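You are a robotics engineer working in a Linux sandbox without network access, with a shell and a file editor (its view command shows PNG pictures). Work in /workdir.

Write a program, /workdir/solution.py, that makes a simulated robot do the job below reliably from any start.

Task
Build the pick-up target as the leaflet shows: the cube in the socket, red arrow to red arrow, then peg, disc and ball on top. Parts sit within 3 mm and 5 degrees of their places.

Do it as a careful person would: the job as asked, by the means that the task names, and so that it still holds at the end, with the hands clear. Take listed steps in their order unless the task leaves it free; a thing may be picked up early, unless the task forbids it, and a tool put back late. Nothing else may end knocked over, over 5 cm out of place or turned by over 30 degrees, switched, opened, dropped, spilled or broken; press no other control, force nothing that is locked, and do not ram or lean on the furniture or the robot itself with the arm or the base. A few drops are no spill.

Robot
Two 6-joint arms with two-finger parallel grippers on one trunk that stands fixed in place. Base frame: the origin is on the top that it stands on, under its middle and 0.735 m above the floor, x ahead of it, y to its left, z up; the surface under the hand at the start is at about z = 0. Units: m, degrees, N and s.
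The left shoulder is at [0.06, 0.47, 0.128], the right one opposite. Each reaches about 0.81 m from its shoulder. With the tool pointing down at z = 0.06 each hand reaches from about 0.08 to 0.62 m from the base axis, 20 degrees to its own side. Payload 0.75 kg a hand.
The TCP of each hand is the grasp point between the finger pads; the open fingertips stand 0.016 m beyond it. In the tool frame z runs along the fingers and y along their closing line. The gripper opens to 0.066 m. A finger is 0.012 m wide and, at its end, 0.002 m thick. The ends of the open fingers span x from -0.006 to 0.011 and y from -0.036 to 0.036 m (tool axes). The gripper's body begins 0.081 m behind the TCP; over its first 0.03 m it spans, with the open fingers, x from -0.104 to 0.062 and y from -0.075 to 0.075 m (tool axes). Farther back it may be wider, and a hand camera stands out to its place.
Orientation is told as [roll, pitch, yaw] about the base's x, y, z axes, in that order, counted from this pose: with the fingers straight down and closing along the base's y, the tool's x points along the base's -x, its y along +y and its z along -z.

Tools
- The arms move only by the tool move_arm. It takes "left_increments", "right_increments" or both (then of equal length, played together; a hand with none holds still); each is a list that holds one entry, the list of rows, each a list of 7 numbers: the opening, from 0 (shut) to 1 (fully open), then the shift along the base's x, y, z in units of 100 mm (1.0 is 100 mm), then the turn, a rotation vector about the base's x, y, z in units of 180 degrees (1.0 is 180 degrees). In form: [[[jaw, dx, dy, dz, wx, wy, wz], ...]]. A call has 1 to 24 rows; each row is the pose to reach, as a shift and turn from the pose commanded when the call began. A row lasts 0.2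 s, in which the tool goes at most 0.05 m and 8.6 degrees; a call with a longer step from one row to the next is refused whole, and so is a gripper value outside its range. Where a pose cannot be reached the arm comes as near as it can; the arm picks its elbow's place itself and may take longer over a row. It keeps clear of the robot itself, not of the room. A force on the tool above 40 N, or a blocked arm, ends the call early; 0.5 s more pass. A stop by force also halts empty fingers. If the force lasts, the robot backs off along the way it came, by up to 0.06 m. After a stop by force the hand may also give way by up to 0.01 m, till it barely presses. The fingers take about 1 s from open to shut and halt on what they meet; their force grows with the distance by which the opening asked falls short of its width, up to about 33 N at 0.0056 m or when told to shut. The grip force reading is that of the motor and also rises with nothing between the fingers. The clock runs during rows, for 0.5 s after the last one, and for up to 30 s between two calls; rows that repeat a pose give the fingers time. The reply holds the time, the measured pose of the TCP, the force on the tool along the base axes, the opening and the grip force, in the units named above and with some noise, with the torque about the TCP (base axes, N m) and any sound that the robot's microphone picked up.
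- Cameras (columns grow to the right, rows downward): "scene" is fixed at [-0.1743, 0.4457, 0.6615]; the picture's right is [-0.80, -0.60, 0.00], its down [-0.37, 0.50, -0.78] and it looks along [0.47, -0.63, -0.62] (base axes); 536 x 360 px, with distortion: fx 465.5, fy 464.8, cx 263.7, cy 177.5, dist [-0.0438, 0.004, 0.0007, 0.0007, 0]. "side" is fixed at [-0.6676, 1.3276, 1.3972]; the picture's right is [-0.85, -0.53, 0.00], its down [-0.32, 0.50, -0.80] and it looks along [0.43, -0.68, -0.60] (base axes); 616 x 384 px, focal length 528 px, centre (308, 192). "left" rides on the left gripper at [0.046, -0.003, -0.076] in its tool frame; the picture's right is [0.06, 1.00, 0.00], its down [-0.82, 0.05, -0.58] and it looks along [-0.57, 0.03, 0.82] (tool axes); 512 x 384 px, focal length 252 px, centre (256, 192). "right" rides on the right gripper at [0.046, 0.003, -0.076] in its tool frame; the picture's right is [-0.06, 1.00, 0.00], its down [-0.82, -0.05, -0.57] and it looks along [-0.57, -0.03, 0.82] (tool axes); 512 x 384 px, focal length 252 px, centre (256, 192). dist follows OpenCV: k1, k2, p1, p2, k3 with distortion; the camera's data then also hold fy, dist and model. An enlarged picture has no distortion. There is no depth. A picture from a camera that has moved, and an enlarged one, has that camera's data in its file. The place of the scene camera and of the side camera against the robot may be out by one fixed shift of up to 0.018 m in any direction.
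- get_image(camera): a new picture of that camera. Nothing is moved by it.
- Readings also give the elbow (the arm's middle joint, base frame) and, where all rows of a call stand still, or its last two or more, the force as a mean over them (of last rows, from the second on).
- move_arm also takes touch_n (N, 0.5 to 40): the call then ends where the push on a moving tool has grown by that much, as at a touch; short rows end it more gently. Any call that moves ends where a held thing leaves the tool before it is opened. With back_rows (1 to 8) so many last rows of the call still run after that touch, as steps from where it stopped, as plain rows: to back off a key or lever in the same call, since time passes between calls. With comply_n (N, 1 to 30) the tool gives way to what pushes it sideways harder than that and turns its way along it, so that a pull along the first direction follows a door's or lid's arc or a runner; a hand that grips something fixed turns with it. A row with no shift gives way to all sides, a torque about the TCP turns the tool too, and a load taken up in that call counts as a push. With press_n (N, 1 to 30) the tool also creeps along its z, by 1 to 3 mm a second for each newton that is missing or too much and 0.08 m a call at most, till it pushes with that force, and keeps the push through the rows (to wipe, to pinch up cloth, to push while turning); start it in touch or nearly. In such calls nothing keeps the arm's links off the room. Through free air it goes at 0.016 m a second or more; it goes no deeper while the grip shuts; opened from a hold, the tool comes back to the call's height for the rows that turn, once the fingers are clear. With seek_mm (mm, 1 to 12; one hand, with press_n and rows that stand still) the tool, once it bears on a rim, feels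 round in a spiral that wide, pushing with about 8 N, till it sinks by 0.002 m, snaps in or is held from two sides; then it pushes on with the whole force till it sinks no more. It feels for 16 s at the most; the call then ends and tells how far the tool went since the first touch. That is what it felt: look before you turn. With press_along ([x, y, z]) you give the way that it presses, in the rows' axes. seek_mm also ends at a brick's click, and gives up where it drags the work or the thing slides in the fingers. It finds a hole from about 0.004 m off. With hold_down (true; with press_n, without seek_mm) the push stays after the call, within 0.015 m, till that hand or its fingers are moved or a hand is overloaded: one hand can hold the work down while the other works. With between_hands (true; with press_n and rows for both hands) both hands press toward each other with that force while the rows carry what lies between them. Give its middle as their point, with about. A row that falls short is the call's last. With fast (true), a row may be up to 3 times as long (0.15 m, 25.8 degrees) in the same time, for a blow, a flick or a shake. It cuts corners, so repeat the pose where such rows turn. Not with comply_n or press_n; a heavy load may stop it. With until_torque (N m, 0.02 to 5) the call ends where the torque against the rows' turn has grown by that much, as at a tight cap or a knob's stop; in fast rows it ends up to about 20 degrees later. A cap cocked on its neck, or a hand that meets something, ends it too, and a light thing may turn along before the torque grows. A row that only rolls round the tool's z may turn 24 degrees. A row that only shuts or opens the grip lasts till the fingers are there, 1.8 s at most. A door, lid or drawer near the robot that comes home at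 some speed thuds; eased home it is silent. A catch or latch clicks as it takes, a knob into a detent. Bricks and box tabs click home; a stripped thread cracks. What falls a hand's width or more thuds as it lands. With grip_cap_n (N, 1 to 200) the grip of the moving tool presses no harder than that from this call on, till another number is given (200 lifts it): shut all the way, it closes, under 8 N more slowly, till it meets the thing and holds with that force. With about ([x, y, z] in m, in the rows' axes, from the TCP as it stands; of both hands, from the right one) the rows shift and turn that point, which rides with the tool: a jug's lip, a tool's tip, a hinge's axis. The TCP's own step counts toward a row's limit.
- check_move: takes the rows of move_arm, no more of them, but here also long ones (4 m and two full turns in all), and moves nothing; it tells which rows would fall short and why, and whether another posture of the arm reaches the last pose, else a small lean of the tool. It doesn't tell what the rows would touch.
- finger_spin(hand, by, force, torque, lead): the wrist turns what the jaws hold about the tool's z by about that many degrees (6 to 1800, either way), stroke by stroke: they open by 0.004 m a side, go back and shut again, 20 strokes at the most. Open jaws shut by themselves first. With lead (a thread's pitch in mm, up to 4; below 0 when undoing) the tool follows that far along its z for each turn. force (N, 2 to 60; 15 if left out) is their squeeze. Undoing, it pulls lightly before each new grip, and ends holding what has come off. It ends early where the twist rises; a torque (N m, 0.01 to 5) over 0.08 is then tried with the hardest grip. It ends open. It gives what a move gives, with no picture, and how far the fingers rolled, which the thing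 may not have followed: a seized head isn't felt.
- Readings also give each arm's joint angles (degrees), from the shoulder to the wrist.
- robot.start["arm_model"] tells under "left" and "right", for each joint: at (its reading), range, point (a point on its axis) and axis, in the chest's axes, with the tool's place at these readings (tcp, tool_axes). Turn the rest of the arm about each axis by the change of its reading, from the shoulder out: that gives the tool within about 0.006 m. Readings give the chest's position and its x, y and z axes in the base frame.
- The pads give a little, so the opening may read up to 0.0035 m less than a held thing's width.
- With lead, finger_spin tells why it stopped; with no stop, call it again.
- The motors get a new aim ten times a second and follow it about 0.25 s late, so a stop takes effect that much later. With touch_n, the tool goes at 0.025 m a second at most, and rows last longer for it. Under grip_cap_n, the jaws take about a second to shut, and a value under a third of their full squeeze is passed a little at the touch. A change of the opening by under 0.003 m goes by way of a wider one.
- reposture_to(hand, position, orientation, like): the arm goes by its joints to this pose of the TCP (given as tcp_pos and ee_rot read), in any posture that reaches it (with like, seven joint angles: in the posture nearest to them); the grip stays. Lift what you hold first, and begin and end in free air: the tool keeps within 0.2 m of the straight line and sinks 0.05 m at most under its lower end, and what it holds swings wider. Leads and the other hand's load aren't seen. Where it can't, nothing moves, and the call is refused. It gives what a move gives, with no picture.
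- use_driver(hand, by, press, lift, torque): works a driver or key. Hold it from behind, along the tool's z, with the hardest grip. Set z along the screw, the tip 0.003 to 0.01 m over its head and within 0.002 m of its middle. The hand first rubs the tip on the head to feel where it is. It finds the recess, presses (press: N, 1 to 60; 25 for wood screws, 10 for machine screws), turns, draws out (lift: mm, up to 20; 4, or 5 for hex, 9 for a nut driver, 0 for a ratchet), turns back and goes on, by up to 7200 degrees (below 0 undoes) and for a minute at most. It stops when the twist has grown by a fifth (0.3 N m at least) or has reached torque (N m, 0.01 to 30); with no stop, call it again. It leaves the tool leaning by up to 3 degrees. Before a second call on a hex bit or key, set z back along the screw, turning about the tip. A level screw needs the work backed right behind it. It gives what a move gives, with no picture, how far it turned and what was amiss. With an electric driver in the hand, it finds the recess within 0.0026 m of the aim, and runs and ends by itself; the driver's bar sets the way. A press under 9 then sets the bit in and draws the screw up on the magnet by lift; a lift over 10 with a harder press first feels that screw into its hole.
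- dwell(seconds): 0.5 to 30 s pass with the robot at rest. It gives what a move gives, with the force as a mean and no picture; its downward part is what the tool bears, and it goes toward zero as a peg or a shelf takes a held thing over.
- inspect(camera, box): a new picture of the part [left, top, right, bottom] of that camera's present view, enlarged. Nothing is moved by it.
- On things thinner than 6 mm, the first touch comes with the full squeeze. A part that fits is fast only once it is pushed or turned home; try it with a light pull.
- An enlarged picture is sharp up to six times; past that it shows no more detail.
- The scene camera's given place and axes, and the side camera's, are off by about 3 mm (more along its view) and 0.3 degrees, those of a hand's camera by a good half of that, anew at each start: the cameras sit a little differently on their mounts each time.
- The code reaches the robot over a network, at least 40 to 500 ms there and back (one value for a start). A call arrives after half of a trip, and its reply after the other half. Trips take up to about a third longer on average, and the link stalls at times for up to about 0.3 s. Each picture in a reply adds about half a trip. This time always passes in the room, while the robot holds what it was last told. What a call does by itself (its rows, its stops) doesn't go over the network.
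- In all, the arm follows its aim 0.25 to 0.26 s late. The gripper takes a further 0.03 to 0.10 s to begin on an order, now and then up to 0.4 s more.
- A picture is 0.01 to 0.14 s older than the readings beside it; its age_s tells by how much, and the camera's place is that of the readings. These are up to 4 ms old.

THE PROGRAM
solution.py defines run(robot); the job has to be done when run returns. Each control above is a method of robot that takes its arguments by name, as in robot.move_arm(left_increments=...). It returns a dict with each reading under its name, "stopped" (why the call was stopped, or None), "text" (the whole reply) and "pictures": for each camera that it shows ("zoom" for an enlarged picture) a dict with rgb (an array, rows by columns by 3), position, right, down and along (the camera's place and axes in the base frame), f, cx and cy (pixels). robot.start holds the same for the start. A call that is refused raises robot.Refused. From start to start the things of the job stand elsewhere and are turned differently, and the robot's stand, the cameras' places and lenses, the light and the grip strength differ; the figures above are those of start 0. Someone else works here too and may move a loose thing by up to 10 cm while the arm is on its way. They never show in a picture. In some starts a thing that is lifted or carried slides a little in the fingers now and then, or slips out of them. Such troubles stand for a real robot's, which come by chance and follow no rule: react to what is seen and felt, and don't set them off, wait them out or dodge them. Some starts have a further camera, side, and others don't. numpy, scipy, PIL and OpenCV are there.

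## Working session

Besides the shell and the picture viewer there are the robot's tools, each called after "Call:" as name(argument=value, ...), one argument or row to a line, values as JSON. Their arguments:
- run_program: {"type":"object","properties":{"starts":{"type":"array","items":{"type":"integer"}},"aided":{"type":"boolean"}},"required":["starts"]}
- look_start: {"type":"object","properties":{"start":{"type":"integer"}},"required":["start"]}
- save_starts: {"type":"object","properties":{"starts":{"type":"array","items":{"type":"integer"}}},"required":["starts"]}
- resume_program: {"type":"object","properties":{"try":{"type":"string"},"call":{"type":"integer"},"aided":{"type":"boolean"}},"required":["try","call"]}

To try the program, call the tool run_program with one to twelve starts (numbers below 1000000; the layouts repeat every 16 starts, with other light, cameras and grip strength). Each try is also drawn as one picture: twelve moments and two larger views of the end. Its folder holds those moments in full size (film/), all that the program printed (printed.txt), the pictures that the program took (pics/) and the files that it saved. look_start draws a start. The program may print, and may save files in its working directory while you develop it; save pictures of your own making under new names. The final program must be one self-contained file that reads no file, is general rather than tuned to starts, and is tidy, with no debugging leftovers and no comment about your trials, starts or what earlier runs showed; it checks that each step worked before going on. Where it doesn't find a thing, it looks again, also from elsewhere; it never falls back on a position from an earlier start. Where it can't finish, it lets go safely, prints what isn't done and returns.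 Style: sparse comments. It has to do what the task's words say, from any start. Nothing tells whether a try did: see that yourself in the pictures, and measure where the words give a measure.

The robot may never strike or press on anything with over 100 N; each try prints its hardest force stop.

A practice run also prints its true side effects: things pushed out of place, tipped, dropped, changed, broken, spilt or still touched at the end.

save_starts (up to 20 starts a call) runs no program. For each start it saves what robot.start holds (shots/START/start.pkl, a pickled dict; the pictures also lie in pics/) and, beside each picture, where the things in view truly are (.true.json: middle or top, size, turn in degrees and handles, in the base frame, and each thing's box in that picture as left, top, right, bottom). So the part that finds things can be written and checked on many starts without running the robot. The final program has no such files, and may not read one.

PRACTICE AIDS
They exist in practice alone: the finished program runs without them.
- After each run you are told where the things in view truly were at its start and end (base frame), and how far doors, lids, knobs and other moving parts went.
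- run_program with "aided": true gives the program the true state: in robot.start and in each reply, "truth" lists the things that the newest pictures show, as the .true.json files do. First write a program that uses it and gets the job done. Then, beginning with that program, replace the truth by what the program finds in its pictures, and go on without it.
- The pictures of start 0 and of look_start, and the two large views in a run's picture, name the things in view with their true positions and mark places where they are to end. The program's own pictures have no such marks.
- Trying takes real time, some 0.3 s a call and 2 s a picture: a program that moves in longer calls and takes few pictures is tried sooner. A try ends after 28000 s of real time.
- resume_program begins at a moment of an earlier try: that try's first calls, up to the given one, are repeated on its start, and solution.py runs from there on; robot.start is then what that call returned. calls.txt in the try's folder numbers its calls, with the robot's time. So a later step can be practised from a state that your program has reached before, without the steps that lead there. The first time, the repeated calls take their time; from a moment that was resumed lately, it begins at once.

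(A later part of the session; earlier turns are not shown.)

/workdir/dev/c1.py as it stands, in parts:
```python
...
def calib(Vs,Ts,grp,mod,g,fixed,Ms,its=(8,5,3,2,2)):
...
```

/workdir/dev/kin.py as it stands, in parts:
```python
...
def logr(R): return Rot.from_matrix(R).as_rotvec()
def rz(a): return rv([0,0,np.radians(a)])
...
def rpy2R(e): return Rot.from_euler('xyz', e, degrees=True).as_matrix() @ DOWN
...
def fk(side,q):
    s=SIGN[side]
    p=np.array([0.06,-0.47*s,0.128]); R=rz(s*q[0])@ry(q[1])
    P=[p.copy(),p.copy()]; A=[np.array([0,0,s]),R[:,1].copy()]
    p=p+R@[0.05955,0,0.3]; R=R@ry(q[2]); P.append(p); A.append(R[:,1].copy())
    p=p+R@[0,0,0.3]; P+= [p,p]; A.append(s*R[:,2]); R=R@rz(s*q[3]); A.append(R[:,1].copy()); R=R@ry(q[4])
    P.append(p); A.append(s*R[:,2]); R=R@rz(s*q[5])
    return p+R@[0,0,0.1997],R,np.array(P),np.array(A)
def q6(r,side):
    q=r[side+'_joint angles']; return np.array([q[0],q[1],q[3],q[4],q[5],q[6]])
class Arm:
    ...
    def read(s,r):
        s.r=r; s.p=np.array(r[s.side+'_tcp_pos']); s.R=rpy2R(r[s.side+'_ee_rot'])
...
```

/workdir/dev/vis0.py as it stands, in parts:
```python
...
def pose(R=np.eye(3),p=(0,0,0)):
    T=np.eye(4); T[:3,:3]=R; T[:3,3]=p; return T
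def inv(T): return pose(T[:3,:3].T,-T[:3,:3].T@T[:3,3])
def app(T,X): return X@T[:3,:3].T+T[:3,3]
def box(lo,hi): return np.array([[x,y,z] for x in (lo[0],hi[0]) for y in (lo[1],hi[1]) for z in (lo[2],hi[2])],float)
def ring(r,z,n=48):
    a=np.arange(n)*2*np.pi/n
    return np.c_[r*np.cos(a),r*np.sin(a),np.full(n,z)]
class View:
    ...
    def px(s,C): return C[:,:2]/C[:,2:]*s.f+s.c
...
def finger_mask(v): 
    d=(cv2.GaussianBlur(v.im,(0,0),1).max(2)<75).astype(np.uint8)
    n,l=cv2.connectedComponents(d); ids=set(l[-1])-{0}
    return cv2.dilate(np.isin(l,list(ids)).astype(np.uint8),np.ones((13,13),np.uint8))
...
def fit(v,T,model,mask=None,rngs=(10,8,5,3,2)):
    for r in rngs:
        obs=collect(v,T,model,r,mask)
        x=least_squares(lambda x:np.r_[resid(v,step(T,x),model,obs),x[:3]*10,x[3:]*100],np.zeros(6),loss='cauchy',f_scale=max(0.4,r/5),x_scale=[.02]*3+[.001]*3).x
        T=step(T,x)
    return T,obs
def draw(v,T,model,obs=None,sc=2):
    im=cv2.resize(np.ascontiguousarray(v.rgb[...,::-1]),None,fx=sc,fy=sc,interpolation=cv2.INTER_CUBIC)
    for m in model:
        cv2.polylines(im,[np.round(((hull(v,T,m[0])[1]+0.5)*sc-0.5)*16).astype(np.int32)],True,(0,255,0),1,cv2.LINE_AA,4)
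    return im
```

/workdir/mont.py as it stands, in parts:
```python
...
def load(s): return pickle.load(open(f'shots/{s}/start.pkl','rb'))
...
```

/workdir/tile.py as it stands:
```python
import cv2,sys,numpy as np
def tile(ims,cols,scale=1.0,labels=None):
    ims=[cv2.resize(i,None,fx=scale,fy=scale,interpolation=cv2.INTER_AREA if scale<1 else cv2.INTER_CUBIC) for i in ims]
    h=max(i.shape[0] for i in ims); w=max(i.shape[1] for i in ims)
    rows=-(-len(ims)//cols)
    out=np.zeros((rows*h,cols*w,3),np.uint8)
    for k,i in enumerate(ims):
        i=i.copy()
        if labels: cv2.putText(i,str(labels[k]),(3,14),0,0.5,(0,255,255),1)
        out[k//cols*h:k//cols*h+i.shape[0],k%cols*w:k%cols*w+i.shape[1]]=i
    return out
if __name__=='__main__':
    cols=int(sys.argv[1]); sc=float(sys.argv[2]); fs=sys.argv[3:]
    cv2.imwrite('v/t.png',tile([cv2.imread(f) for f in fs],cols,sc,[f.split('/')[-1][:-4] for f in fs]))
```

View /workdir/v/t.png

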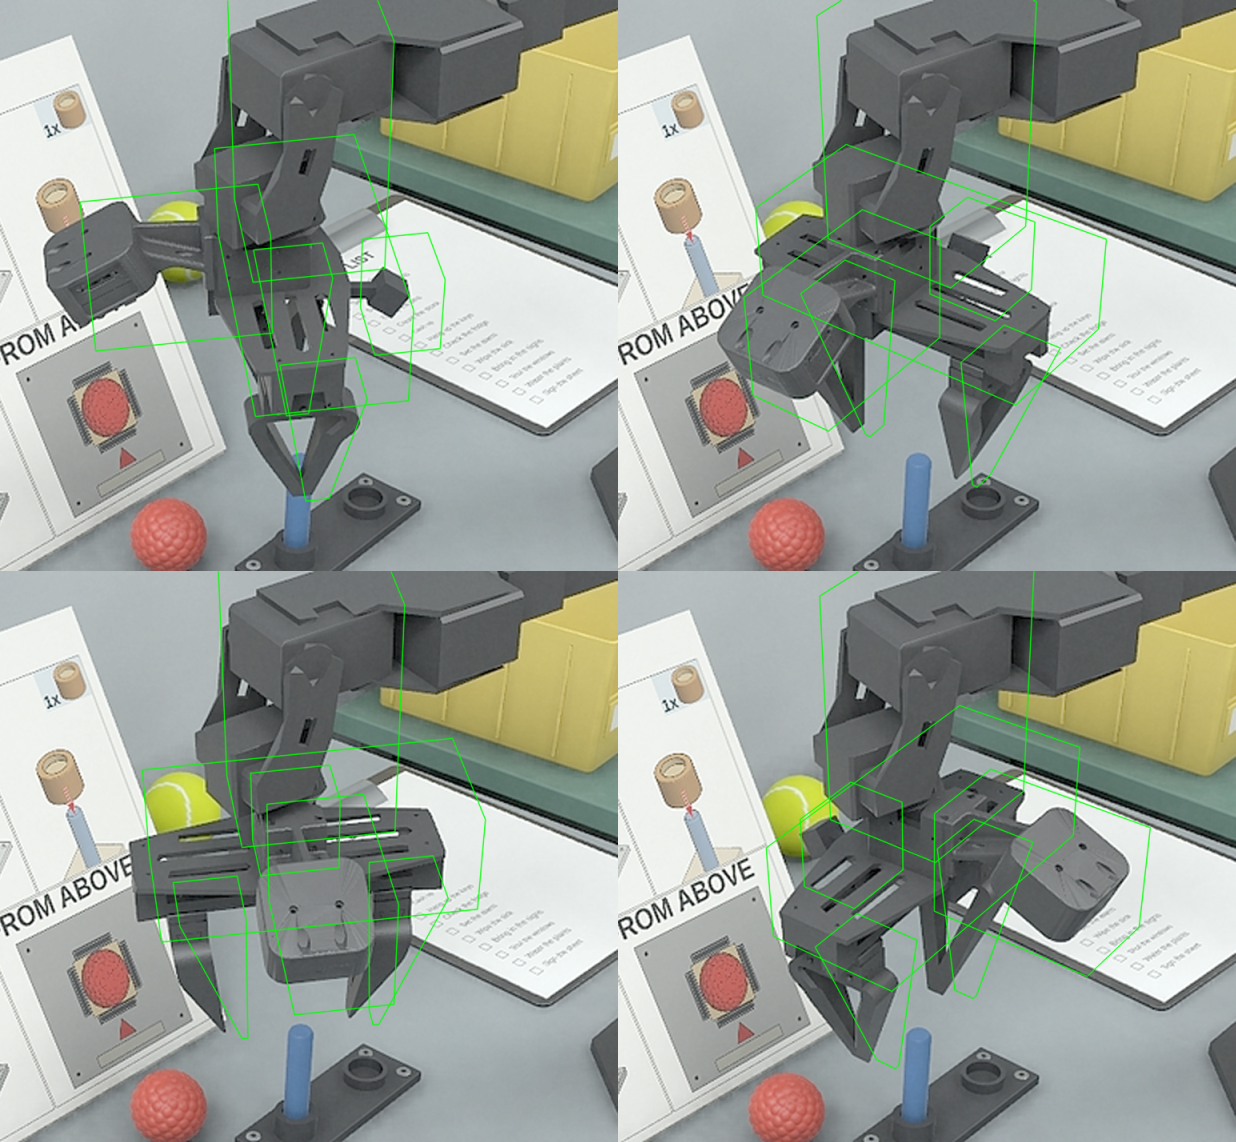

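View /workdir/v/t2.png

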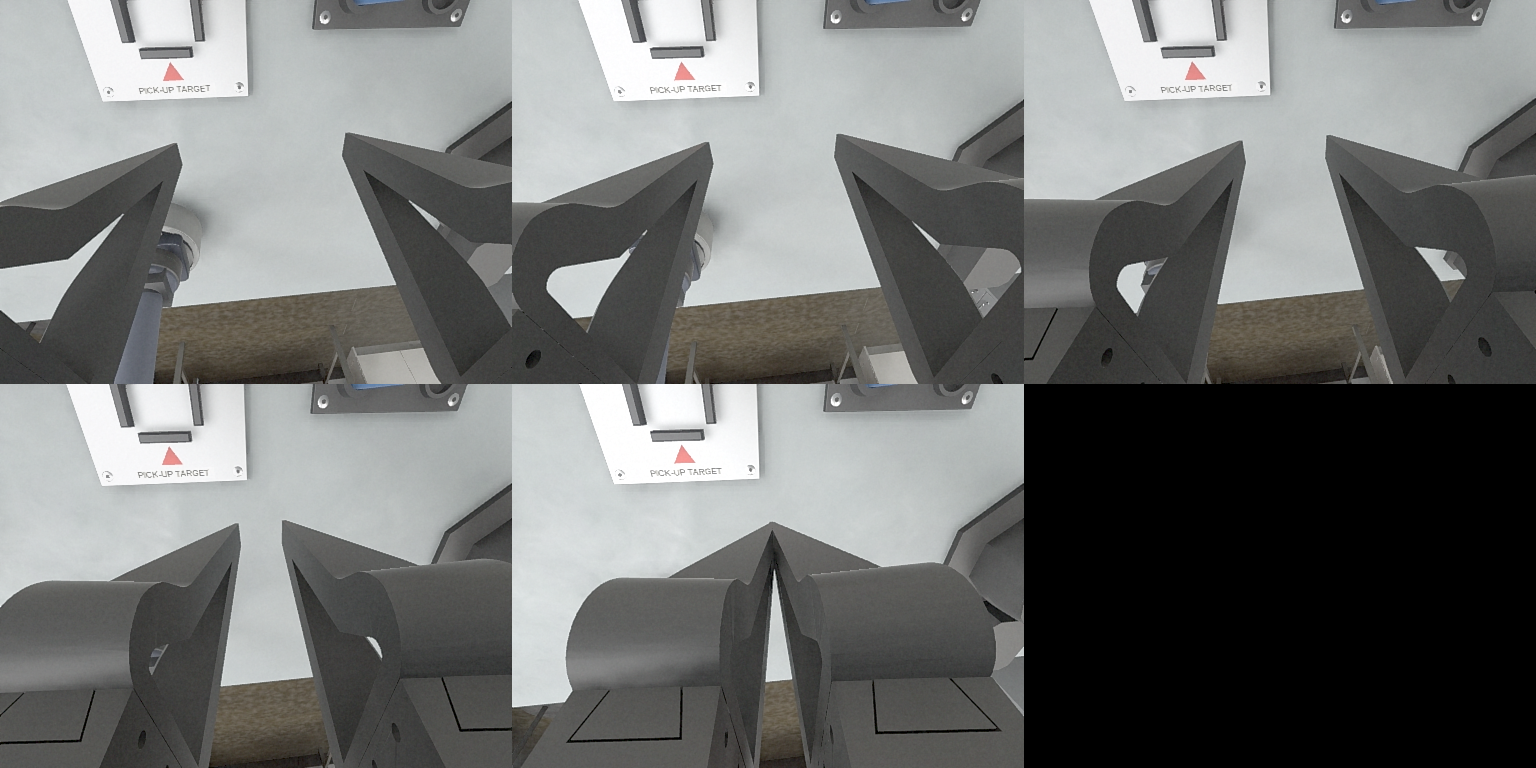

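```bash
cd /workdir; cat > dev/c5.py <<'E'
import sys; sys.path+=['/workdir','/workdir/dev']
from c1 import *; import json
np.set_printoptions(precision=2,suppress=True,linewidth=150)
L=pickle.load(open('/workdir/runs/005_start8/log.pkl','rb'))
Vs=[]
for l in L:
    if l['kind']=='pic' and l['tag'] in('peg','pegfull'):
        v=View(l['pic']); q=q6(l['r'],'right'); p0,R0=fk('right',q)[:2]; p,R=fk('right',q+[0.03,0.43,-0.28,-2.58,3.78,-1.72])[:2]
        v.T=pose(R,p)@pose(p=[.0021,-.0016,-.0029])@inv(pose(R0,p0))@v.T; Vs.append(v)
def peg(g):
    r,h,c,c2,hx,y0,y1,t,rc,hc=g*1e-3
    return [(np.r_[ring(r,0),ring(r,h-c2),ring(r-c,h)],'blue',[2]),(box((-hx,-y0,-t),(hx,y1,0)),'dark',[0]),(np.r_[ring(rc,0),ring(rc,hc)],None,[])]
g=np.array([8,80,0.8,0.8,25,115,30,8,13,15.])
Ts=[]
for v in Vs[::2]:
    T=inv(v.T)@pose(p=(.255,-.212,.008)); Ts.append(fit(v,T,peg(g),finger_mask(v)*0,rngs=(4,3))[0] if 0 else T)
g,Ts=calib(Vs,Ts,[0,0,1,1],peg,g,[0,1,7,8,9],[None]*4,its=(12,10,8,5,3,2))
for v,T in zip(Vs[::2],Ts):
    W=v.T@T; print(W[:3,3]*1000,np.degrees(logr(W[:3,:3])))
for v in Vs: v.rgb=((v.rgb/255.)**0.6*255).astype(np.uint8)
ims=[draw(v,Ts[i//2],peg(g),sc=1) if i%2==0 else draw(v,Ts[i//2],peg(g),sc=2)[250:634,300:812] for i,v in enumerate(Vs)]
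# leaflet
def leaf(g):
    w,x0,z0,x1,z1=g*1e-3
    return [(np.array([[x0,-w,z0],[x0,w,z0],[x1,w,z1],[x1,-w,z1]]),'bright',[])]
g=np.array([210,-96,2,35,265.])
for s in (13,8):
    d=pickle.load(open(f'/workdir/shots/{s}/start.pkl','rb')); t=[t for t in json.load(open(f'/workdir/shots/{s}/pics/000_scene.true.json'))['things'] if t['name']=='leaflet'][0]
    pic=dict(d['pictures']['scene']); K=np.array([[pic['f'],0,pic['cx']-.5],[0,pic['fy'],pic['cy']-.5],[0,0,1]]); K2=K.copy(); K2[1,1]=pic['f']
    pic['rgb']=cv2.undistort(pic['rgb'],K,pic['dist'],None,K2); v=View(pic)
    T=inv(v.T)@pose(rz(t['yaw']+90),t['centre'][:2]+[0])
    if s==13:
        T2,_=fit(v,T,leaf(g)); g2,Ts=calib([v],[T2],[0],leaf,g,[0,1,2,3],[None]); W=v.T@Ts[0]; print(app(inv(pose(rz(t['yaw']+90),t['centre'][:2]+[0]))@W,leaf(g2)[0][0])*1000)
    M=leaf(g)+[(np.array([[.096,-.21,0],[.096,.21,0],[-.096,-.21,0],[-.096,.21,0]]),)]
    im=draw(v,T,M,sc=1)
    for P in ([0,0,0],[0,0,.1],[-.05,0,.3],[-.1,0,.5]):
        cv2.circle(im,tuple(np.round(v.px(app(inv(v.T),np.array([P],float)))[0]).astype(int)),3,(0,0,255),-1)
    ims.append(im)
L=pickle.load(open('/workdir/runs/006_start8/log.pkl','rb'))
for l in [l for l in L if l.get('tag')=='jaw'][::2]:
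    v=View(l['pic']); Tt=pose(rpy2R(l['r']['right_ee_rot']),l['r']['right_tcp_pos']); w=l['r']['right_gripper_width']/2
    T=inv(v.T)@Tt@pose(p=[-.0021,.0016,.0029]); M=[]
    for s in(-1,1):
        M.append((np.r_[box((-.004,s*w,.016),(.004,s*(w+.002),.016)),box((-.027,s*w,-.052),(.027,s*(w+.022),-.052))],))
        M.append((box((-.02,s*w,-.062),(.029,s*(w+.03),-.052)),))
    v.rgb=((v.rgb/255.)**0.6*255).astype(np.uint8); ims.append(draw(v,T,M,sc=1))
cv2.imwrite('/workdir/v/t.png',tile(ims,3,1))
E
python3 dev/c5.py
```

```text
[  8.    80.     1.06   2.38  24.79 115.61  31.37   8.    13.    15.  ] 0.08262656956673368
[ 247.05 -215.63   11.89] [ 0.08 -0.07 -0.71]
[ 247.12 -214.79    9.62] [-0.09  0.07 -0.8 ]
[210.  -96.    2.   35.  272.5] 0.04646619967198873
[[ -99.09 -204.36    5.94]
 [ -96.34  215.63    6.28]
 [  53.17  214.44  267.  ]
 [  50.42 -205.55  266.66]]
```

View /workdir/v/t.png

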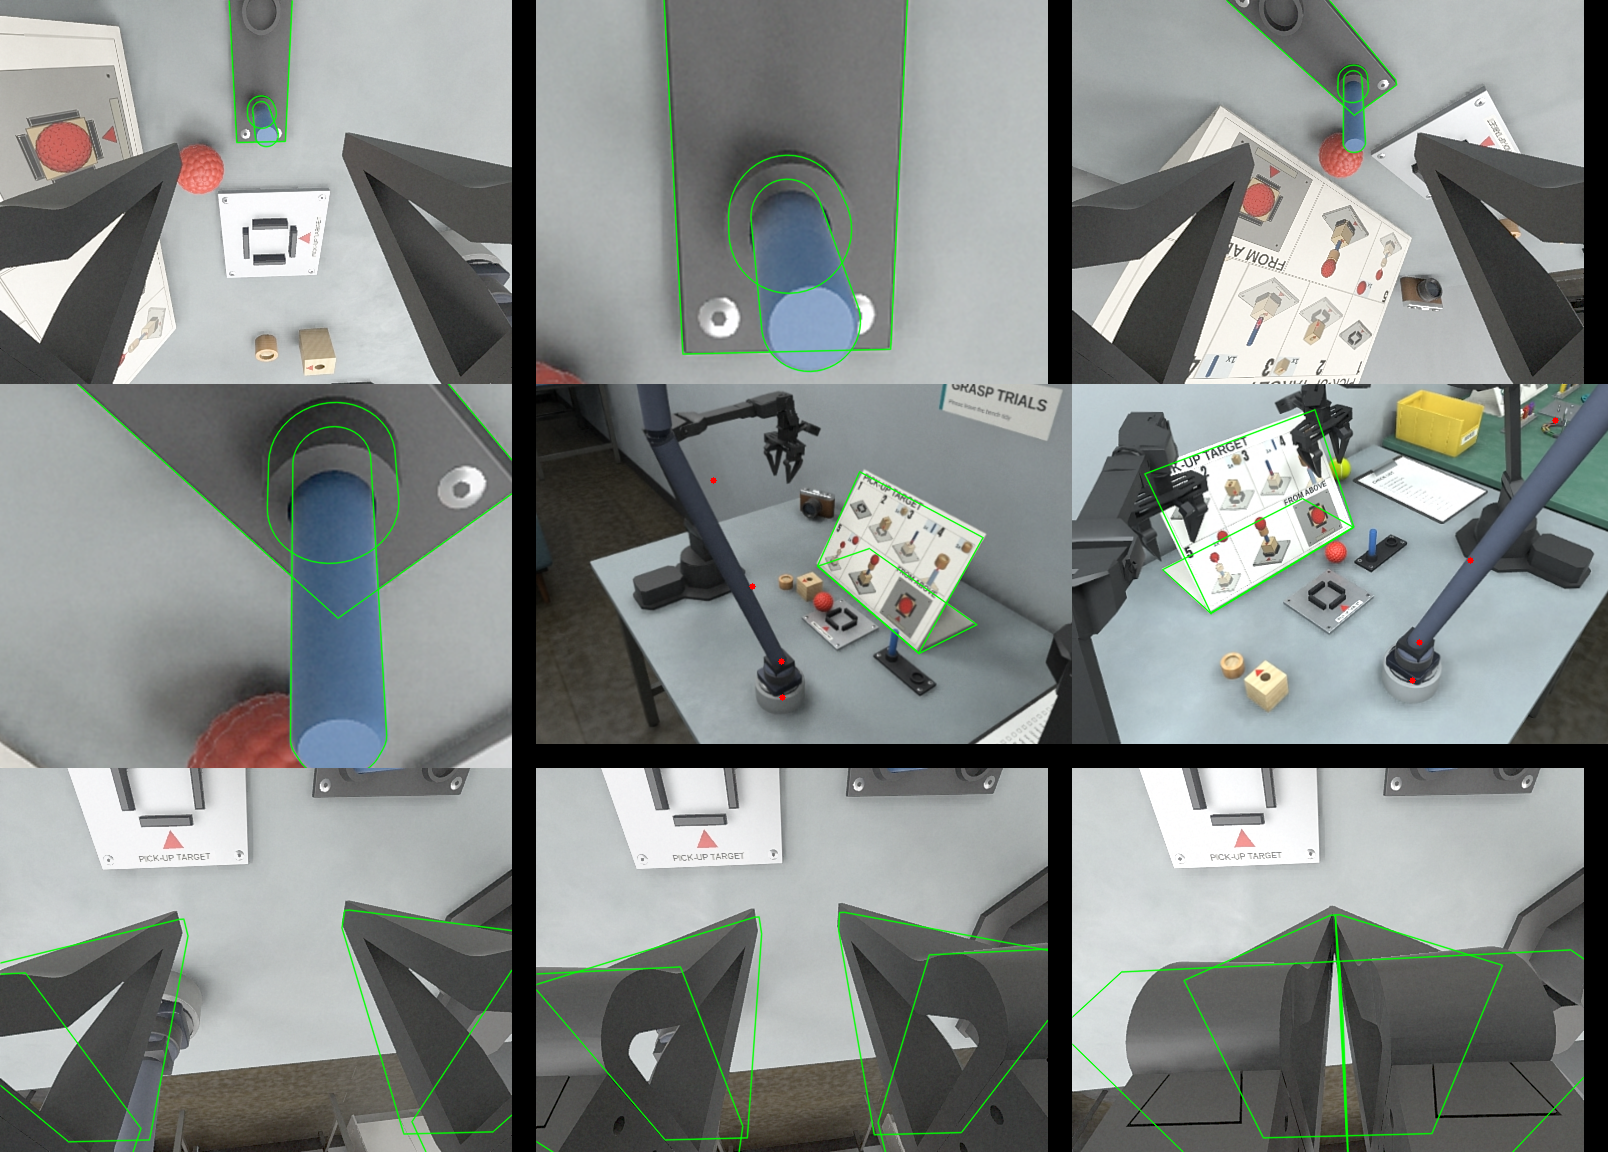

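```bash
cd /workdir; df -h . | tail -1; mkdir -p src; cat > src/a_geo.py <<'E'
"""Builds the pick-up target: the cube in the socket, then peg, disc and ball on top.

Known shapes are fitted to the pictures to find the things. The arms are calibrated on the
socket plate, and each part is aligned by the camera of the hand that holds it.
Lengths are in metres, angles in degrees, poses are 4x4 matrices in the base frame.
"""
import itertools
from collections import namedtuple

import cv2
import numpy as np
from scipy.optimize import least_squares
from scipy.spatial.transform import Rotation


class Trouble(Exception):
    """A step did not work; the scene has to be looked at anew."""


# ---------------------------------------------------------------- geometry

def pose(rotation=None, position=(0, 0, 0)):
    T = np.eye(4)
    if rotation is not None:
        T[:3, :3] = rotation
    T[:3, 3] = position
    return T


def shift(x=0.0, y=0.0, z=0.0):
    return pose(None, (x, y, z))


def turn(axis, degrees):
    """Turn about the axis 0, 1 or 2; an array of angles gives an array of poses."""
    a = np.radians(degrees)
    i, j = (axis + 1) % 3, (axis + 2) % 3
    T = np.tile(np.eye(4), np.shape(a) + (1, 1))
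    T[..., i, i] = T[..., j, j] = np.cos(a)
    T[..., j, i] = np.sin(a)
    T[..., i, j] = -np.sin(a)
    return T


def inverse(T):
    return np.linalg.inv(T)


def apply(T, points):
    return points @ np.swapaxes(T[..., :3, :3], -1, -2) + T[..., None, :3, 3]


def nudged(T, step):
    """T turned about its own origin by step[:3] (radians) and moved by step[3:]."""
    return pose(Rotation.from_rotvec(step[:3]).as_matrix() @ T[:3, :3], T[:3, 3] + step[3:])


def offset(T, start):
    """The step that takes start to T."""
    return np.r_[Rotation.from_matrix(T[:3, :3] @ start[:3, :3].T).as_rotvec(), T[:3, 3] - start[:3, 3]]


def angle(a, b):
    return np.degrees(np.arctan2(np.linalg.norm(np.cross(a, b)), np.dot(a, b)))


def unit(v):
    return v / (np.linalg.norm(v, axis=-1, keepdims=True) + 1e-12)


def aimed(T, old, new):
    """T turned the shortest way so that the direction old becomes new."""
    return nudged(T, np.r_[unit(np.cross(old, new)) * np.radians(angle(old, new)), 0, 0, 0])


def heading(T):
    return np.degrees(np.arctan2(T[1, 0], T[0, 0]))


def grid(*axes):
    return np.array(list(itertools.product(*axes)), float)


def ring(radius, z, count=48):
    a = np.arange(count) * 2 * np.pi / count
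    return np.c_[radius * np.cos(a), radius * np.sin(a), np.full(count, z)]


def globe(radius, count):
    z = np.linspace(-1, 1, count)
    a = np.arange(count) * np.pi * (3 - np.sqrt(5))
    return radius * np.c_[np.sqrt(1 - z * z) * np.cos(a), np.sqrt(1 - z * z) * np.sin(a), z]


UP = np.array([0.0, 0.0, 1.0])
DOWN = turn(1, 180)


class Solid:
    """A box of these half sizes, or a cylinder (radius, half height), grown by pad."""

    def __init__(self, place, half, pad=0.0):
        self.place, self.half, self.pad = place, np.array(half, float), pad
        self.back = inverse(place).astype(np.float32)

    def moved(self, T):
        return Solid(T @ self.place, self.half, self.pad)

    def distance(self, points):
        p = np.abs(points.astype(np.float32) @ self.back[:3, :3].T + self.back[:3, 3])
        sides = [p[..., i] for i in range(3)] if len(self.half) == 3 else [np.hypot(p[..., 0], p[..., 1]), p[..., 2]]
        d = [side - np.float32(half) for side, half in zip(sides, self.half)]
        outside = np.sqrt(sum(np.maximum(e, 0) ** 2 for e in d))
        return outside + np.minimum(np.maximum.reduce(d), 0) - self.pad


# ---------------------------------------------------------------- the things

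# A contour is the outline of a convex set of points, stronger in its hue inside than outside.
# A mark lies on the face that looks along facing; a crease counts only inside the first contour.
Contour = namedtuple("Contour", "points hue solid facing crease", defaults=(0, None, False))
Shape = namedtuple("Shape", "solids contours")
# grip: height of the TCP over the part's middle; seat: height of that middle over the thing below;
# entry: how far the part goes into or onto it; play: the sideways error that its lead-in takes up.
Part = namedtuple("Part", "width half_height grip base seat entry play")

PLATE_TOP = 0.008
PARTS = {
    "cube": Part(0.050, 0.025, 0.011, "plate", 0.025, 0.0145, 0.0010),
    "peg": Part(0.016, 0.040, 0.024, "cube", 0.035, 0.0300, 0.0007),
    "disc": Part(0.039, 0.013, 0.007, "peg", 0.041, 0.0120, 0.0007),
    "ball": Part(0.050, 0.025, 0.003, "disc", 0.0344, 0.0037, 0.0012),
}


def make_shapes():
    def arrow(tip, back, half_width, z):
        return np.array([[tip, 0, z], [back, half_width, z], [back, -half_width, z]])

    quarters = turn(2, [0, 90, 180, 270])
    wall = np.r_[grid((0.02575, 0.03375), (-0.0217, 0.0217), (0, 0.0117)),
                 grid((0.02715, 0.03235), (-0.0203, 0.0203), (0.0143,))]
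    plate = Shape(
        [Solid(shift(-0.005, 0, -0.004), (0.065, 0.07, 0.004))]
        + [Solid(T @ shift(0.02975, 0, 0.007), (0.004, 0.0217, 0.007)) for T in quarters],
        [Contour(apply(T, wall), "dark", k + 1) for k, T in enumerate(quarters)]
        + [Contour(arrow(-0.0375, -0.05355, 0.0102, 0), "red", 0, UP),
           Contour(grid((-0.07, 0.06), (-0.07, 0.07), (0,)), "either")])
    side = (-0.025, 0.025)
    cube = Shape(
        [Solid(shift(), (0.025, 0.025, 0.025))],
        [Contour(grid(side, side, side), "wood"), Contour(ring(0.0085, 0.025), "dark", 0, UP),
         Contour(arrow(-0.0238, -0.0114, 0.009, 0.025), "red", 0, UP),
         Contour(grid(side, side, (0.025,)), "bright", 0, UP, True)])
    peg = Shape(
        [Solid(shift(), (0.008, 0.04))],
        [Contour(np.concatenate([ring(0.008, s * 0.0376) for s in (-1, 1)]
                                + [ring(0.0069, s * 0.04) for s in (-1, 1)]), "blue")])
    disc = Shape(
        [Solid(shift(), (0.0195, 0.013))],
        [Contour(np.concatenate([ring(0.0195, s * 0.0124) for s in (-1, 1)]
                                + [ring(0.0189, s * 0.013) for s in (-1, 1)]), "wood"),
         Contour(ring(0.013, 0.013), "pale", 0, UP), Contour(ring(0.0085, -0.013), "dark", 0, -UP),
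         Contour(ring(0.0192, 0.0127), "bright", 0, UP, True)])
    ball = Shape([Solid(shift(), (0, 0, 0), 0.025)], [Contour(globe(0.0248, 900), "red")])
    holder = Shape(
        [Solid(shift(0, -0.042, 0.004), (0.025, 0.0735, 0.004)), Solid(shift(0, 0, 0.016), (0.0135, 0.008)),
         Solid(shift(0, -0.08, 0.012), (0.018, 0.004))],
        [Contour(grid((-0.025, 0.025), (-0.1155, 0.0315), (0, 0.008)), "dark")])
    face = shift(-0.0965) @ turn(1, 29.2)
    leaflet = Shape(
        [Solid(face @ shift(0.012, 0, 0.152), (0.012, 0.21, 0.152)), Solid(shift(), (0.0965, 0.21, 0.003))],
        [Contour(apply(face, grid((0,), (-0.21, 0.21), (0.002, 0.303))), "bright")])
    return dict(plate=plate, cube=cube, peg=peg, disc=disc, ball=ball, holder=holder, leaflet=leaflet)


SHAPES = make_shapes()
CUBE_TURNS = np.array([pose(R) for R in Rotation.create_group("O").as_matrix()])


def solids_of(name, T):
    return [solid.moved(T) for solid in SHAPES[name].solids]


def lowest(name, T):
    return apply(T, SHAPES[name].contours[0].points)[:, 2].min()


def set_down(name, T, level=0.0):
    return shift(z=level - lowest(name, T)) @ T


def levelled(name, T, within):
    """The nearest attitude in which the thing rests on a level surface, if T is that near to it."""
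    if name == "ball":
        return pose(None, T[:3, 3])
    if name == "cube":
        up = max(np.r_[T[:3, :3].T, -T[:3, :3].T], key=lambda v: v[2])
    elif abs(T[2, 2]) > 0.7:
        up = T[:3, 2] * np.sign(T[2, 2])
    else:
        up = unit(UP - T[2, 2] * T[:3, 2])
    return aimed(T, up, UP) if angle(up, UP) < within else T


E
cat > src/b_vis.py <<'E'
# ---------------------------------------------------------------- vision

Fit = namedtuple("Fit", "T score seen marks information")
NO_FIT = Fit(None, 0.0, 0.0, 0.0, None)
EDGE_CONTRAST = {"dark": 0.2, "bright": 0.06, "either": 0.08, "red": 0.15, "wood": 0.07, "blue": 0.1, "pale": 0.06}


def hue_of(rgb, hue):
    """How much of a hue there is, as a log ratio, so that steps in it do not depend on the light."""
    r, g, b = (np.log(rgb[..., i] + 14) for i in range(3))
    if hue in ("dark", "bright", "either"):
        return (r + g + b) / (-3 if hue == "dark" else 3)
    if hue == "pale":
        return b - 1.6 * r + 0.2 * g
    return {"red": r - g, "wood": r - b, "blue": b - r}[hue]


def sample(image, pixels):
    flat = pixels.reshape(-1, 2).astype(np.float32)
    count = len(flat)
    flat = np.resize(flat, (count // 1024 + 1, 1024, 2))
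    values = cv2.remap(image, flat, None, cv2.INTER_LINEAR, borderMode=cv2.BORDER_REPLICATE)
    return values.reshape((-1,) + image.shape[2:])[:count].reshape(pixels.shape[:-1] + image.shape[2:])


def camera_pose(picture):
    axes = np.c_[picture["right"], picture["down"], picture["along"]]
    return pose(Rotation.from_matrix(axes).as_matrix(), picture["position"])


def depth_inside(polygon, pixels):
    edges = np.roll(polygon, -1, 0) - polygon
    normals = unit(np.c_[edges[:, 1], -edges[:, 0]])
    return -(pixels @ normals.T - (polygon * normals).sum(1)).max(1)


class View:
    """A picture without distortion, with the corrected pose of its camera."""

    def __init__(self, picture, correction):
        self.f = picture["f"]
        self.centre = np.array([picture["cx"], picture["cy"]]) - 0.5
        rgb = np.ascontiguousarray(picture["rgb"])
        if picture.get("dist") is not None:
            ideal = np.array([[self.f, 0, self.centre[0]], [0, self.f, self.centre[1]], [0, 0, 1]])
            lens = ideal.copy()
            lens[1, 1] = picture.get("fy", self.f)
            rgb = cv2.undistort(rgb, lens, np.array(picture["dist"], float), None, ideal)
        self.rgb = rgb.astype(np.float32)
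        self.size = np.array(rgb.shape[1::-1])
        self.T = correction @ camera_pose(picture)
        self.eye, self.back = self.T[:3, 3], inverse(self.T)
        self.covered = np.zeros(rgb.shape[:2], np.float32)
        self.smooth = {}

    def project(self, points):
        c = points @ self.back[:3, :3].T + self.back[:3, 3]
        return c[..., :2] / np.maximum(c[..., 2:], 0.004) * self.f + self.centre

    def scale(self, point):
        """Pixels to the metre at that point."""
        return self.f / max((point - self.eye) @ self.T[:3, 2], 0.02)

    def hull(self, points):
        pixels = self.project(points)
        order = cv2.convexHull(pixels.astype(np.float32), returnPoints=False)[:, 0]
        return order, pixels[order]

    def cover(self, points, margin):
        polygon = np.round(self.hull(points)[1]).astype(np.int32)
        cv2.fillConvexPoly(self.covered, polygon, 1.0)
        cv2.polylines(self.covered, [polygon], True, 1.0, 2 * int(margin) + 1)

    def shows(self, pixels):
        inside = ((pixels > 3) & (pixels < self.size - 4)).all(-1)
        return inside & (sample(self.covered, pixels) < 0.1)

    def blurred(self, hue, sigma):
        if (hue, sigma) not in self.smooth:
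            self.smooth[hue, sigma] = hue_of(cv2.GaussianBlur(self.rgb, (0, 0), sigma), hue)
        return self.smooth[hue, sigma]

    def hidden(self, points, solids, margin):
        """Which points have one of the solids in front of them."""
        steps = np.r_[np.arange(0.003, 0.06, 0.003), np.arange(0.06, 0.3, 0.006)]
        rays = self.eye - points
        line = points[:, None] + unit(rays)[:, None] * np.minimum(steps, np.linalg.norm(rays, axis=1)[:, None])[..., None]
        blocked = np.zeros(len(points), bool)
        spread = np.linalg.norm(points - points.mean(0), axis=1).max()
        for solid in solids:
            if solid.distance(line.mean(0)).min() < spread + 0.01:
                blocked |= (solid.distance(line) < np.minimum(margin, steps / 4)).any(1)
        return blocked

    def likeness(self, name):
        """How much each pixel has the colour of a part, from 0 to 1."""
        logs = np.log(cv2.GaussianBlur(self.rgb, (0, 0), 0.8) + 14)
        rg, gb = logs[..., 0] - logs[..., 1], logs[..., 1] - logs[..., 2]
        grey = (np.abs(rg) < 0.2) & (np.abs(gb) < 0.2) & (logs[..., 1] > 4.3)
        if grey.any():
            rg, gb = rg - np.median(rg[grey]), gb - np.median(gb[grey])
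        if name == "ball":
            return np.clip((rg - 0.35) / 0.3, 0, 1) * (gb < 0.35)
        if name == "peg":
            return np.clip((-rg - gb - 0.25) / 0.25, 0, 1) * (rg < -0.1) * (gb < -0.1)
        return np.clip((rg + gb - 0.14) / 0.12, 0, 1) * (rg > 0.03) * (rg < 0.55) * (gb > 0.07) * (gb < 0.65)


def outline(view, name, T, others=None, spacing=4.0):
    """Points along the contours of a thing: contour numbers, points, outward normals, visibility."""
    shape = SHAPES[name]
    margin = min(3 / view.scale(T[:3, 3]), 0.003)
    own = solids_of(name, T)
    body = view.hull(apply(T, shape.contours[0].points))[1]
    found = []
    for number, contour in enumerate(shape.contours):
        world = apply(T, contour.points)
        if contour.facing is not None and unit(view.eye - world.mean(0)) @ T[:3, :3] @ contour.facing < 0.15:
            continue
        order, corners = view.hull(world)
        edges = np.roll(corners, -1, 0) - corners
        lengths = np.linalg.norm(edges, axis=1) + 1e-9
        ends = np.cumsum(lengths)
        count = int(np.clip(ends[-1] / spacing, 10, 260))
        along = (np.arange(count) + 0.5) * ends[-1] / count
        k = np.searchsorted(ends, along)
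        rest = ((ends[k] - along) / lengths[k])[:, None]
        points = world[order[k]] * rest + world[np.roll(order, -1)[k]] * (1 - rest)
        normals = np.c_[edges[k, 1], -edges[k, 0]] / lengths[k, None]
        pixels = view.project(points)
        visible = view.shows(pixels)
        if others is not None:
            visible &= ~view.hidden(points, others + own[:contour.solid] + own[contour.solid + 1:], margin)
        keep = depth_inside(body, pixels) > 4 if contour.crease else np.ones(count, bool)
        found.append((np.full(count, number)[keep], points[keep], normals[keep], visible[keep]))
    return [np.concatenate(column) for column in zip(*found)]


def find_edges(view, pixels, normals, hue, reach):
    """Distance along each normal to the best edge of that hue, and whether it is clear enough."""
    steps = np.arange(-reach - 3, reach + 3.01, 0.5)
    line = pixels[:, None] + steps[:, None] * normals[:, None]
    across = np.c_[-normals[:, 1], normals[:, 0]][:, None]
    colours = sum(sample(view.rgb, line + k * across) for k in (-1, 0, 1)) / 3
    level = hue_of(colours, hue)
    drop = (level[:, :-6] - level[:, 6:])[:, 3:-3]
    if hue == "either":
        drop = np.abs(drop)
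    steps = steps[6:-6]
    best = (np.minimum(drop, 2 * EDGE_CONTRAST[hue] + 0.3 * drop) * (1 - 0.4 * (steps / reach) ** 2)).argmax(1)
    rows = np.arange(len(pixels))
    window = colours[rows[:, None], best[:, None] + np.arange(13)]
    contrast = window[:, :2].mean(1) - window[:, -2:].mean(1)
    slope = np.maximum(-(np.diff(window, axis=1) * contrast[:, None]).sum(2), 0) ** 2 + 1e-6
    fine = slope @ (np.arange(12) - 5.5) / 2 / slope.sum(1)
    return steps[best] + fine, drop[rows, best] > EDGE_CONTRAST[hue]


def slide(view, name, T, span, others=None, level=False):
    """Moves a guess by up to span across the picture to where its contours have the most contrast."""
    scale = view.scale(T[:3, 3])
    step = int(np.clip(round(span * scale / 14), 1, 4))
    numbers, points, normals, visible = outline(view, name, T, others, 7.0)
    count = int(span * scale / step)
    moves = step * grid(*[range(-count, count + 1)] * 2)
    total = np.zeros(len(moves))
    for number, contour in enumerate(SHAPES[name].contours):
        use = (numbers == number) & (visible | (others is None))
        if use.any() and contour.hue != "either" and not contour.crease:
            image = view.blurred(contour.hue, 0.5 + 0.5 * step)
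            pixels, reach = view.project(points[use]) + moves[:, None], normals[use] * (1 + step)
            drop = (sample(image, pixels - reach) - sample(image, pixels + reach)) / EDGE_CONTRAST[contour.hue]
            total += (np.clip(drop, -1, 3) * view.shows(pixels)).sum(1)
    total *= 1 - 0.15 * (moves ** 2).sum(1) / (span * scale) ** 2
    move = view.T[:3, :2] @ moves[total.argmax()] / scale
    ray = T[:3, 3] + move - view.eye
    if level and unit(ray)[2] < -0.2:
        move -= ray * move[2] / ray[2]
    return shift(*move) @ T, total.max() / len(points)


def stiffness(turns, shifts, axes=np.eye(3)):
    """Inverse covariance of a pose that is known to so many degrees and metres along these axes."""
    frame = np.kron(np.eye(2), axes)
    return frame @ np.diag(np.r_[np.radians(turns), shifts] ** -2.0) @ frame.T


def fit(view, name, T, prior, others, reaches=(9, 6, 4, 2, 2)):
    """Pulls a guess onto the edges in the picture. The score is the share of its contours found."""
    start, contours = T, SHAPES[name].contours
    for reach in reaches:
        numbers, points, normals, visible = outline(view, name, T, others)
        if visible.sum() < 12:
            return NO_FIT
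        numbers, points, normals = numbers[visible], points[visible], normals[visible]
        pixels = view.project(points)
        distance, clear = np.zeros(len(points)), np.zeros(len(points), bool)
        for number in set(numbers):
            k = numbers == number
            distance[k], clear[k] = find_edges(view, pixels[k], normals[k], contours[number].hue, reach)
        edges = pixels + distance[:, None] * normals
        local = apply(inverse(T), points)
        for _ in range(4):
            points = apply(T, local)
            c = apply(view.back, points)
            miss = ((view.project(points) - edges) * normals).sum(1)
            pull = (view.f / c[:, 2:] * np.c_[normals, -(normals * c[:, :2]).sum(1) / c[:, 2]]) @ view.T[:3, :3].T
            jacobian = np.c_[np.cross(points - T[:3, 3], pull), pull]
            weight = clear / (1 + (miss / (0.35 * reach)) ** 2) ** 2 / (0.4 + 0.2 * reach) ** 2
            information = jacobian.T @ (jacobian * weight[:, None])
            T = nudged(T, -np.linalg.solve(information + prior, jacobian.T @ (weight * miss) + prior @ offset(T, start)))
    good = clear & (np.abs(miss) < 1.0)
    sure = np.array([c.hue != "either" and not c.crease for c in contours])[numbers]
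    mark = np.array([c.facing is not None and not c.crease for c in contours])[numbers]
    score = good[sure].sum() / (sure.sum() + 3)
    return Fit(T, score, visible.mean(), good[mark].sum() / (mark.sum() + 3), information)


def sweep(view, image, inside, outside, places, yaws, count, apart):
    """The best places on the bench for a pattern that is high in the image inside and low outside."""
    best, turned = np.full(len(places), -np.inf), np.zeros(len(places))
    for yaw in yaws:
        score = 0
        for sign, probes in ((1, inside), (-1, outside)):
            pixels = view.project(places[:, None].astype(np.float32) + apply(turn(2, yaw), probes).astype(np.float32))
            shown = view.shows(pixels)
            score = score + sign * (sample(image, pixels) * shown).sum(1) / np.maximum(shown.sum(1), 1)
            score[shown.mean(1) < 0.5] = -np.inf
        turned[score > best] = yaw
        best = np.maximum(best, score)
    found = []
    while len(found) < count and best.max() > 0.12:
        k = best.argmax()
        found.append(shift(*places[k]) @ turn(2, turned[k]))
        best[np.linalg.norm(places - places[k], axis=1) < apart] = -np.inf
    return found


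def bench(x0, x1, y, step, z=0.0):
    return np.stack(np.meshgrid(np.arange(x0, x1, step), np.arange(-y, y, step), [z]), -1).reshape(-1, 3)


def candidates(view, name, others, known):
    """Places in a whole picture that may hold the thing, the likeliest first."""
    light = view.blurred("bright", 0.8)
    if name == "plate":
        quarters = turn(2, [0, 90, 180, 270])
        walls = apply(quarters, grid((0.03,), (-0.016, 0, 0.016), (0.008,))).reshape(-1, 3)
        floor = apply(quarters, np.array([[0.005, 0, 0], [0.055, 0.02, 0], [0.055, -0.02, 0], [0.045, 0.045, 0]]))
        return sweep(view, -light, walls, floor.reshape(-1, 3), bench(0.1, 0.55, 0.35, 0.005, PLATE_TOP),
                     range(-45, 45, 15), 4, 0.04)
    if name == "holder":
        strip = grid((-0.017, 0.017), np.linspace(-0.105, 0.022, 5), (0.008,))
        around = np.r_[grid((-0.038, 0.038), np.linspace(-0.105, 0.022, 4), (0,)), grid((0,), (-0.13, 0.045), (0,))]
        return sweep(view, -light, strip, around, bench(0.1, 0.55, 0.45, 0.008), range(-90, 90, 15), 6, 0.05)
    if name == "leaflet":
        def border(inset):
            w, low, high = 0.21 - inset, inset, 0.303 - inset
            points = np.r_[grid((0,), np.linspace(-w, w, 7), (low, high)), grid((0,), (-w, w), (0.06, 0.15, 0.24))]
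            return apply(shift(-0.0965) @ turn(1, 29.2), points)
        paper = cv2.morphologyEx(light, cv2.MORPH_CLOSE, np.ones((5, 5)))
        return sweep(view, np.maximum(paper, np.median(light) - 0.1), border(0.009), border(-0.012),
                     bench(0.3, 0.72, 0.45, 0.01), range(-30, 31, 5), 4, 0.04)
    likeness = view.likeness(name).astype(np.float32)
    for other, T in known.items():
        if other in PARTS and other != name and {name, other} == {"cube", "disc"}:
            cv2.fillConvexPoly(likeness, view.hull(apply(T, SHAPES[other].contours[0].points))[1].astype(np.int32), 0)
    part = PARTS[name]
    radius, z = part.width / 2, part.half_height + (PLATE_TOP if name == "peg" else 0)
    inside = np.r_[ring(0.6 * radius, 0.5 * part.half_height, 6), ring(0.6 * radius, -0.3 * part.half_height, 6)]
    places = bench(-0.05, 0.72, 0.62, 0.005, z)
    pixels = view.project(places)
    places = places[view.shows(pixels) & (sample(cv2.blur(likeness, (9, 9)), pixels) > 0.1)]
    if len(places) and "leaflet" in known:
        places = places[~view.hidden(places, solids_of("leaflet", known["leaflet"]), 0.004)]
    if not len(places):
        return []
    return sweep(view, likeness, inside, ring(1.7 * radius + 0.008, 0, 10), places, (0,), 4, 0.035)


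def attitudes(name, T):
    """The ways in which a thing that was spotted at T may stand or lie there."""
    if name == "plate":
        return [T @ turn(2, yaw) for yaw in (0, 90, 180, 270)]
    if name in ("holder", "leaflet", "ball"):
        return [T]
    if name == "cube":
        return [T @ turn(2, yaw) for yaw in range(0, 90, 10)]
    lying = [set_down(name, T @ turn(2, yaw) @ turn(1, 90)) for yaw in range(0, 180 if name == "peg" else 360, 15)]
    return [T] + ([T @ DOWN] if name == "disc" else []) + lying


def identify(view, name, spot, others, slack):
    """Fits a thing near a spot without knowing how it is turned."""
    prior = stiffness((slack, slack, 30), (0.03, 0.03, 0.002 + 0.003 * slack))
    ray = spot[:3, 3] - view.eye
    guesses = []
    for T in attitudes(name, spot):
        T = pose(T[:3, :3], view.eye + ray * (T[2, 3] - view.eye[2]) / ray[2])
        guesses.append(slide(view, name, T, 0.03 if name == "peg" else 0.018, None, True))
    guesses.sort(key=lambda guess: -guess[1])
    fits = [fit(view, name, T, prior, others) for T, _ in guesses[:4]]
    best = max(fits, key=lambda f: f.score + 0.2 * f.marks)
    if name == "cube" and best.T is not None:
        fits = [fit(view, name, best.T @ T, prior, others, (3,)) for T in CUBE_TURNS]
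        best = max(fits, key=lambda f: f.score + 0.5 * f.marks)
        best = fit(view, name, best.T, prior, others, (4, 2, 2))
    return best


E
cat > dev/t_find.py <<'E'
import sys,pickle,json,time; sys.path+=['/workdir']
exec(open('/workdir/src/a_geo.py').read()+open('/workdir/src/b_vis.py').read())
from tile import tile
np.set_printoptions(precision=1,suppress=True,linewidth=150)
N={'drilled cube':'cube','round peg':'peg','cup disc':'disc','hard ball':'ball','leaflet':'leaflet'}
for s in map(int,sys.argv[2:]):
    d=pickle.load(open(f'/workdir/shots/{s}/start.pkl','rb'))
    if sys.argv[1] not in d['pictures']: continue
    tr={N[t['name']]:t for t in json.load(open(f'/workdir/shots/{s}/pics/000_scene.true.json'))['things'] if t['name'] in N}
    v=View(d['pictures'][sys.argv[1]],np.eye(4)); known={}; out=[]; t0=time.time()
    P=np.array(tr['peg']['centre']); tr['plate']=dict(centre=P+[-.005,.162,-.04]); tr['holder']=dict(centre=P*[1,1,0])
    for name in ['leaflet','plate','holder','ball','peg','cube','disc']:
        others=[x for n,T in known.items() for x in solids_of(n,T)]
        C=candidates(v,name,others,known); F=[identify(v,name,c,others,0.5) for c in C]
        if not F: out.append(name+' none'); continue
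        k=int(np.argmax([f.score for f in F])); f=F[k]; known[name]=f.T
        out.append(f"{name}#{k} {f.score:.2f}/{sorted([0]+[g.score for g in F])[-2]:.2f} {np.round((f.T[:3,3]-tr[name]['centre'])[:2]*1000).astype(int)}"+(f" y{(heading(f.T)-tr[name].get('yaw',-90)-90+180)%360-180:.0f}" if name in('cube','plate','leaflet') else ''))
    print(s,' '.join(out),f'{time.time()-t0:.0f}s')
E
python3 dev/t_find.py scene $(seq 0 15)
```

```text
/dev/vda        252G  1.6G   80G   2% /
0 leaflet#0 0.62/0.55 [-4 13] y-0 plate#0 0.85/0.12 [-7 11] y0 holder#3 0.63/0.28 [ 1 14] ball#0 0.86/0.86 [0 7] peg#1 0.80/0.80 [ 37 -49] cube#1 0.82/0.82 [3 4] y-0 disc#2 0.91/0.89 [-2 11] 2s
1 leaflet#0 0.62/0.52 [-11   9] y-0 plate#0 0.89/0.17 [-15   9] y-0 holder#0 0.86/0.78 [-10   8] ball#0 0.88/0.88 [-7 15] peg#0 0.86/0.81 [-13   7] cube#2 0.80/0.80 [-11   6] y-1 disc#0 0.52/0.39 [-17  -7] 2sTraceback (most recent call last):
  File "/workdir/dev/t_find.py", line 17, in <module>
    out.append(f"{name}#{k} {f.score:.2f}/{sorted([0]+[g.score for g in F])[-2]:.2f} {np.round((f.T[:3,3]-tr[name]['centre'])[:2]*1000).astype(int)}"+(f" y{(heading(f.T)-tr[name].get('yaw',-90)-90+180)%360-180:.0f}" if name in('cube','plate','leaflet') else ''))
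                                                                                                ~~~^^^^^^
TypeError: 'NoneType' object is not subscriptable
```

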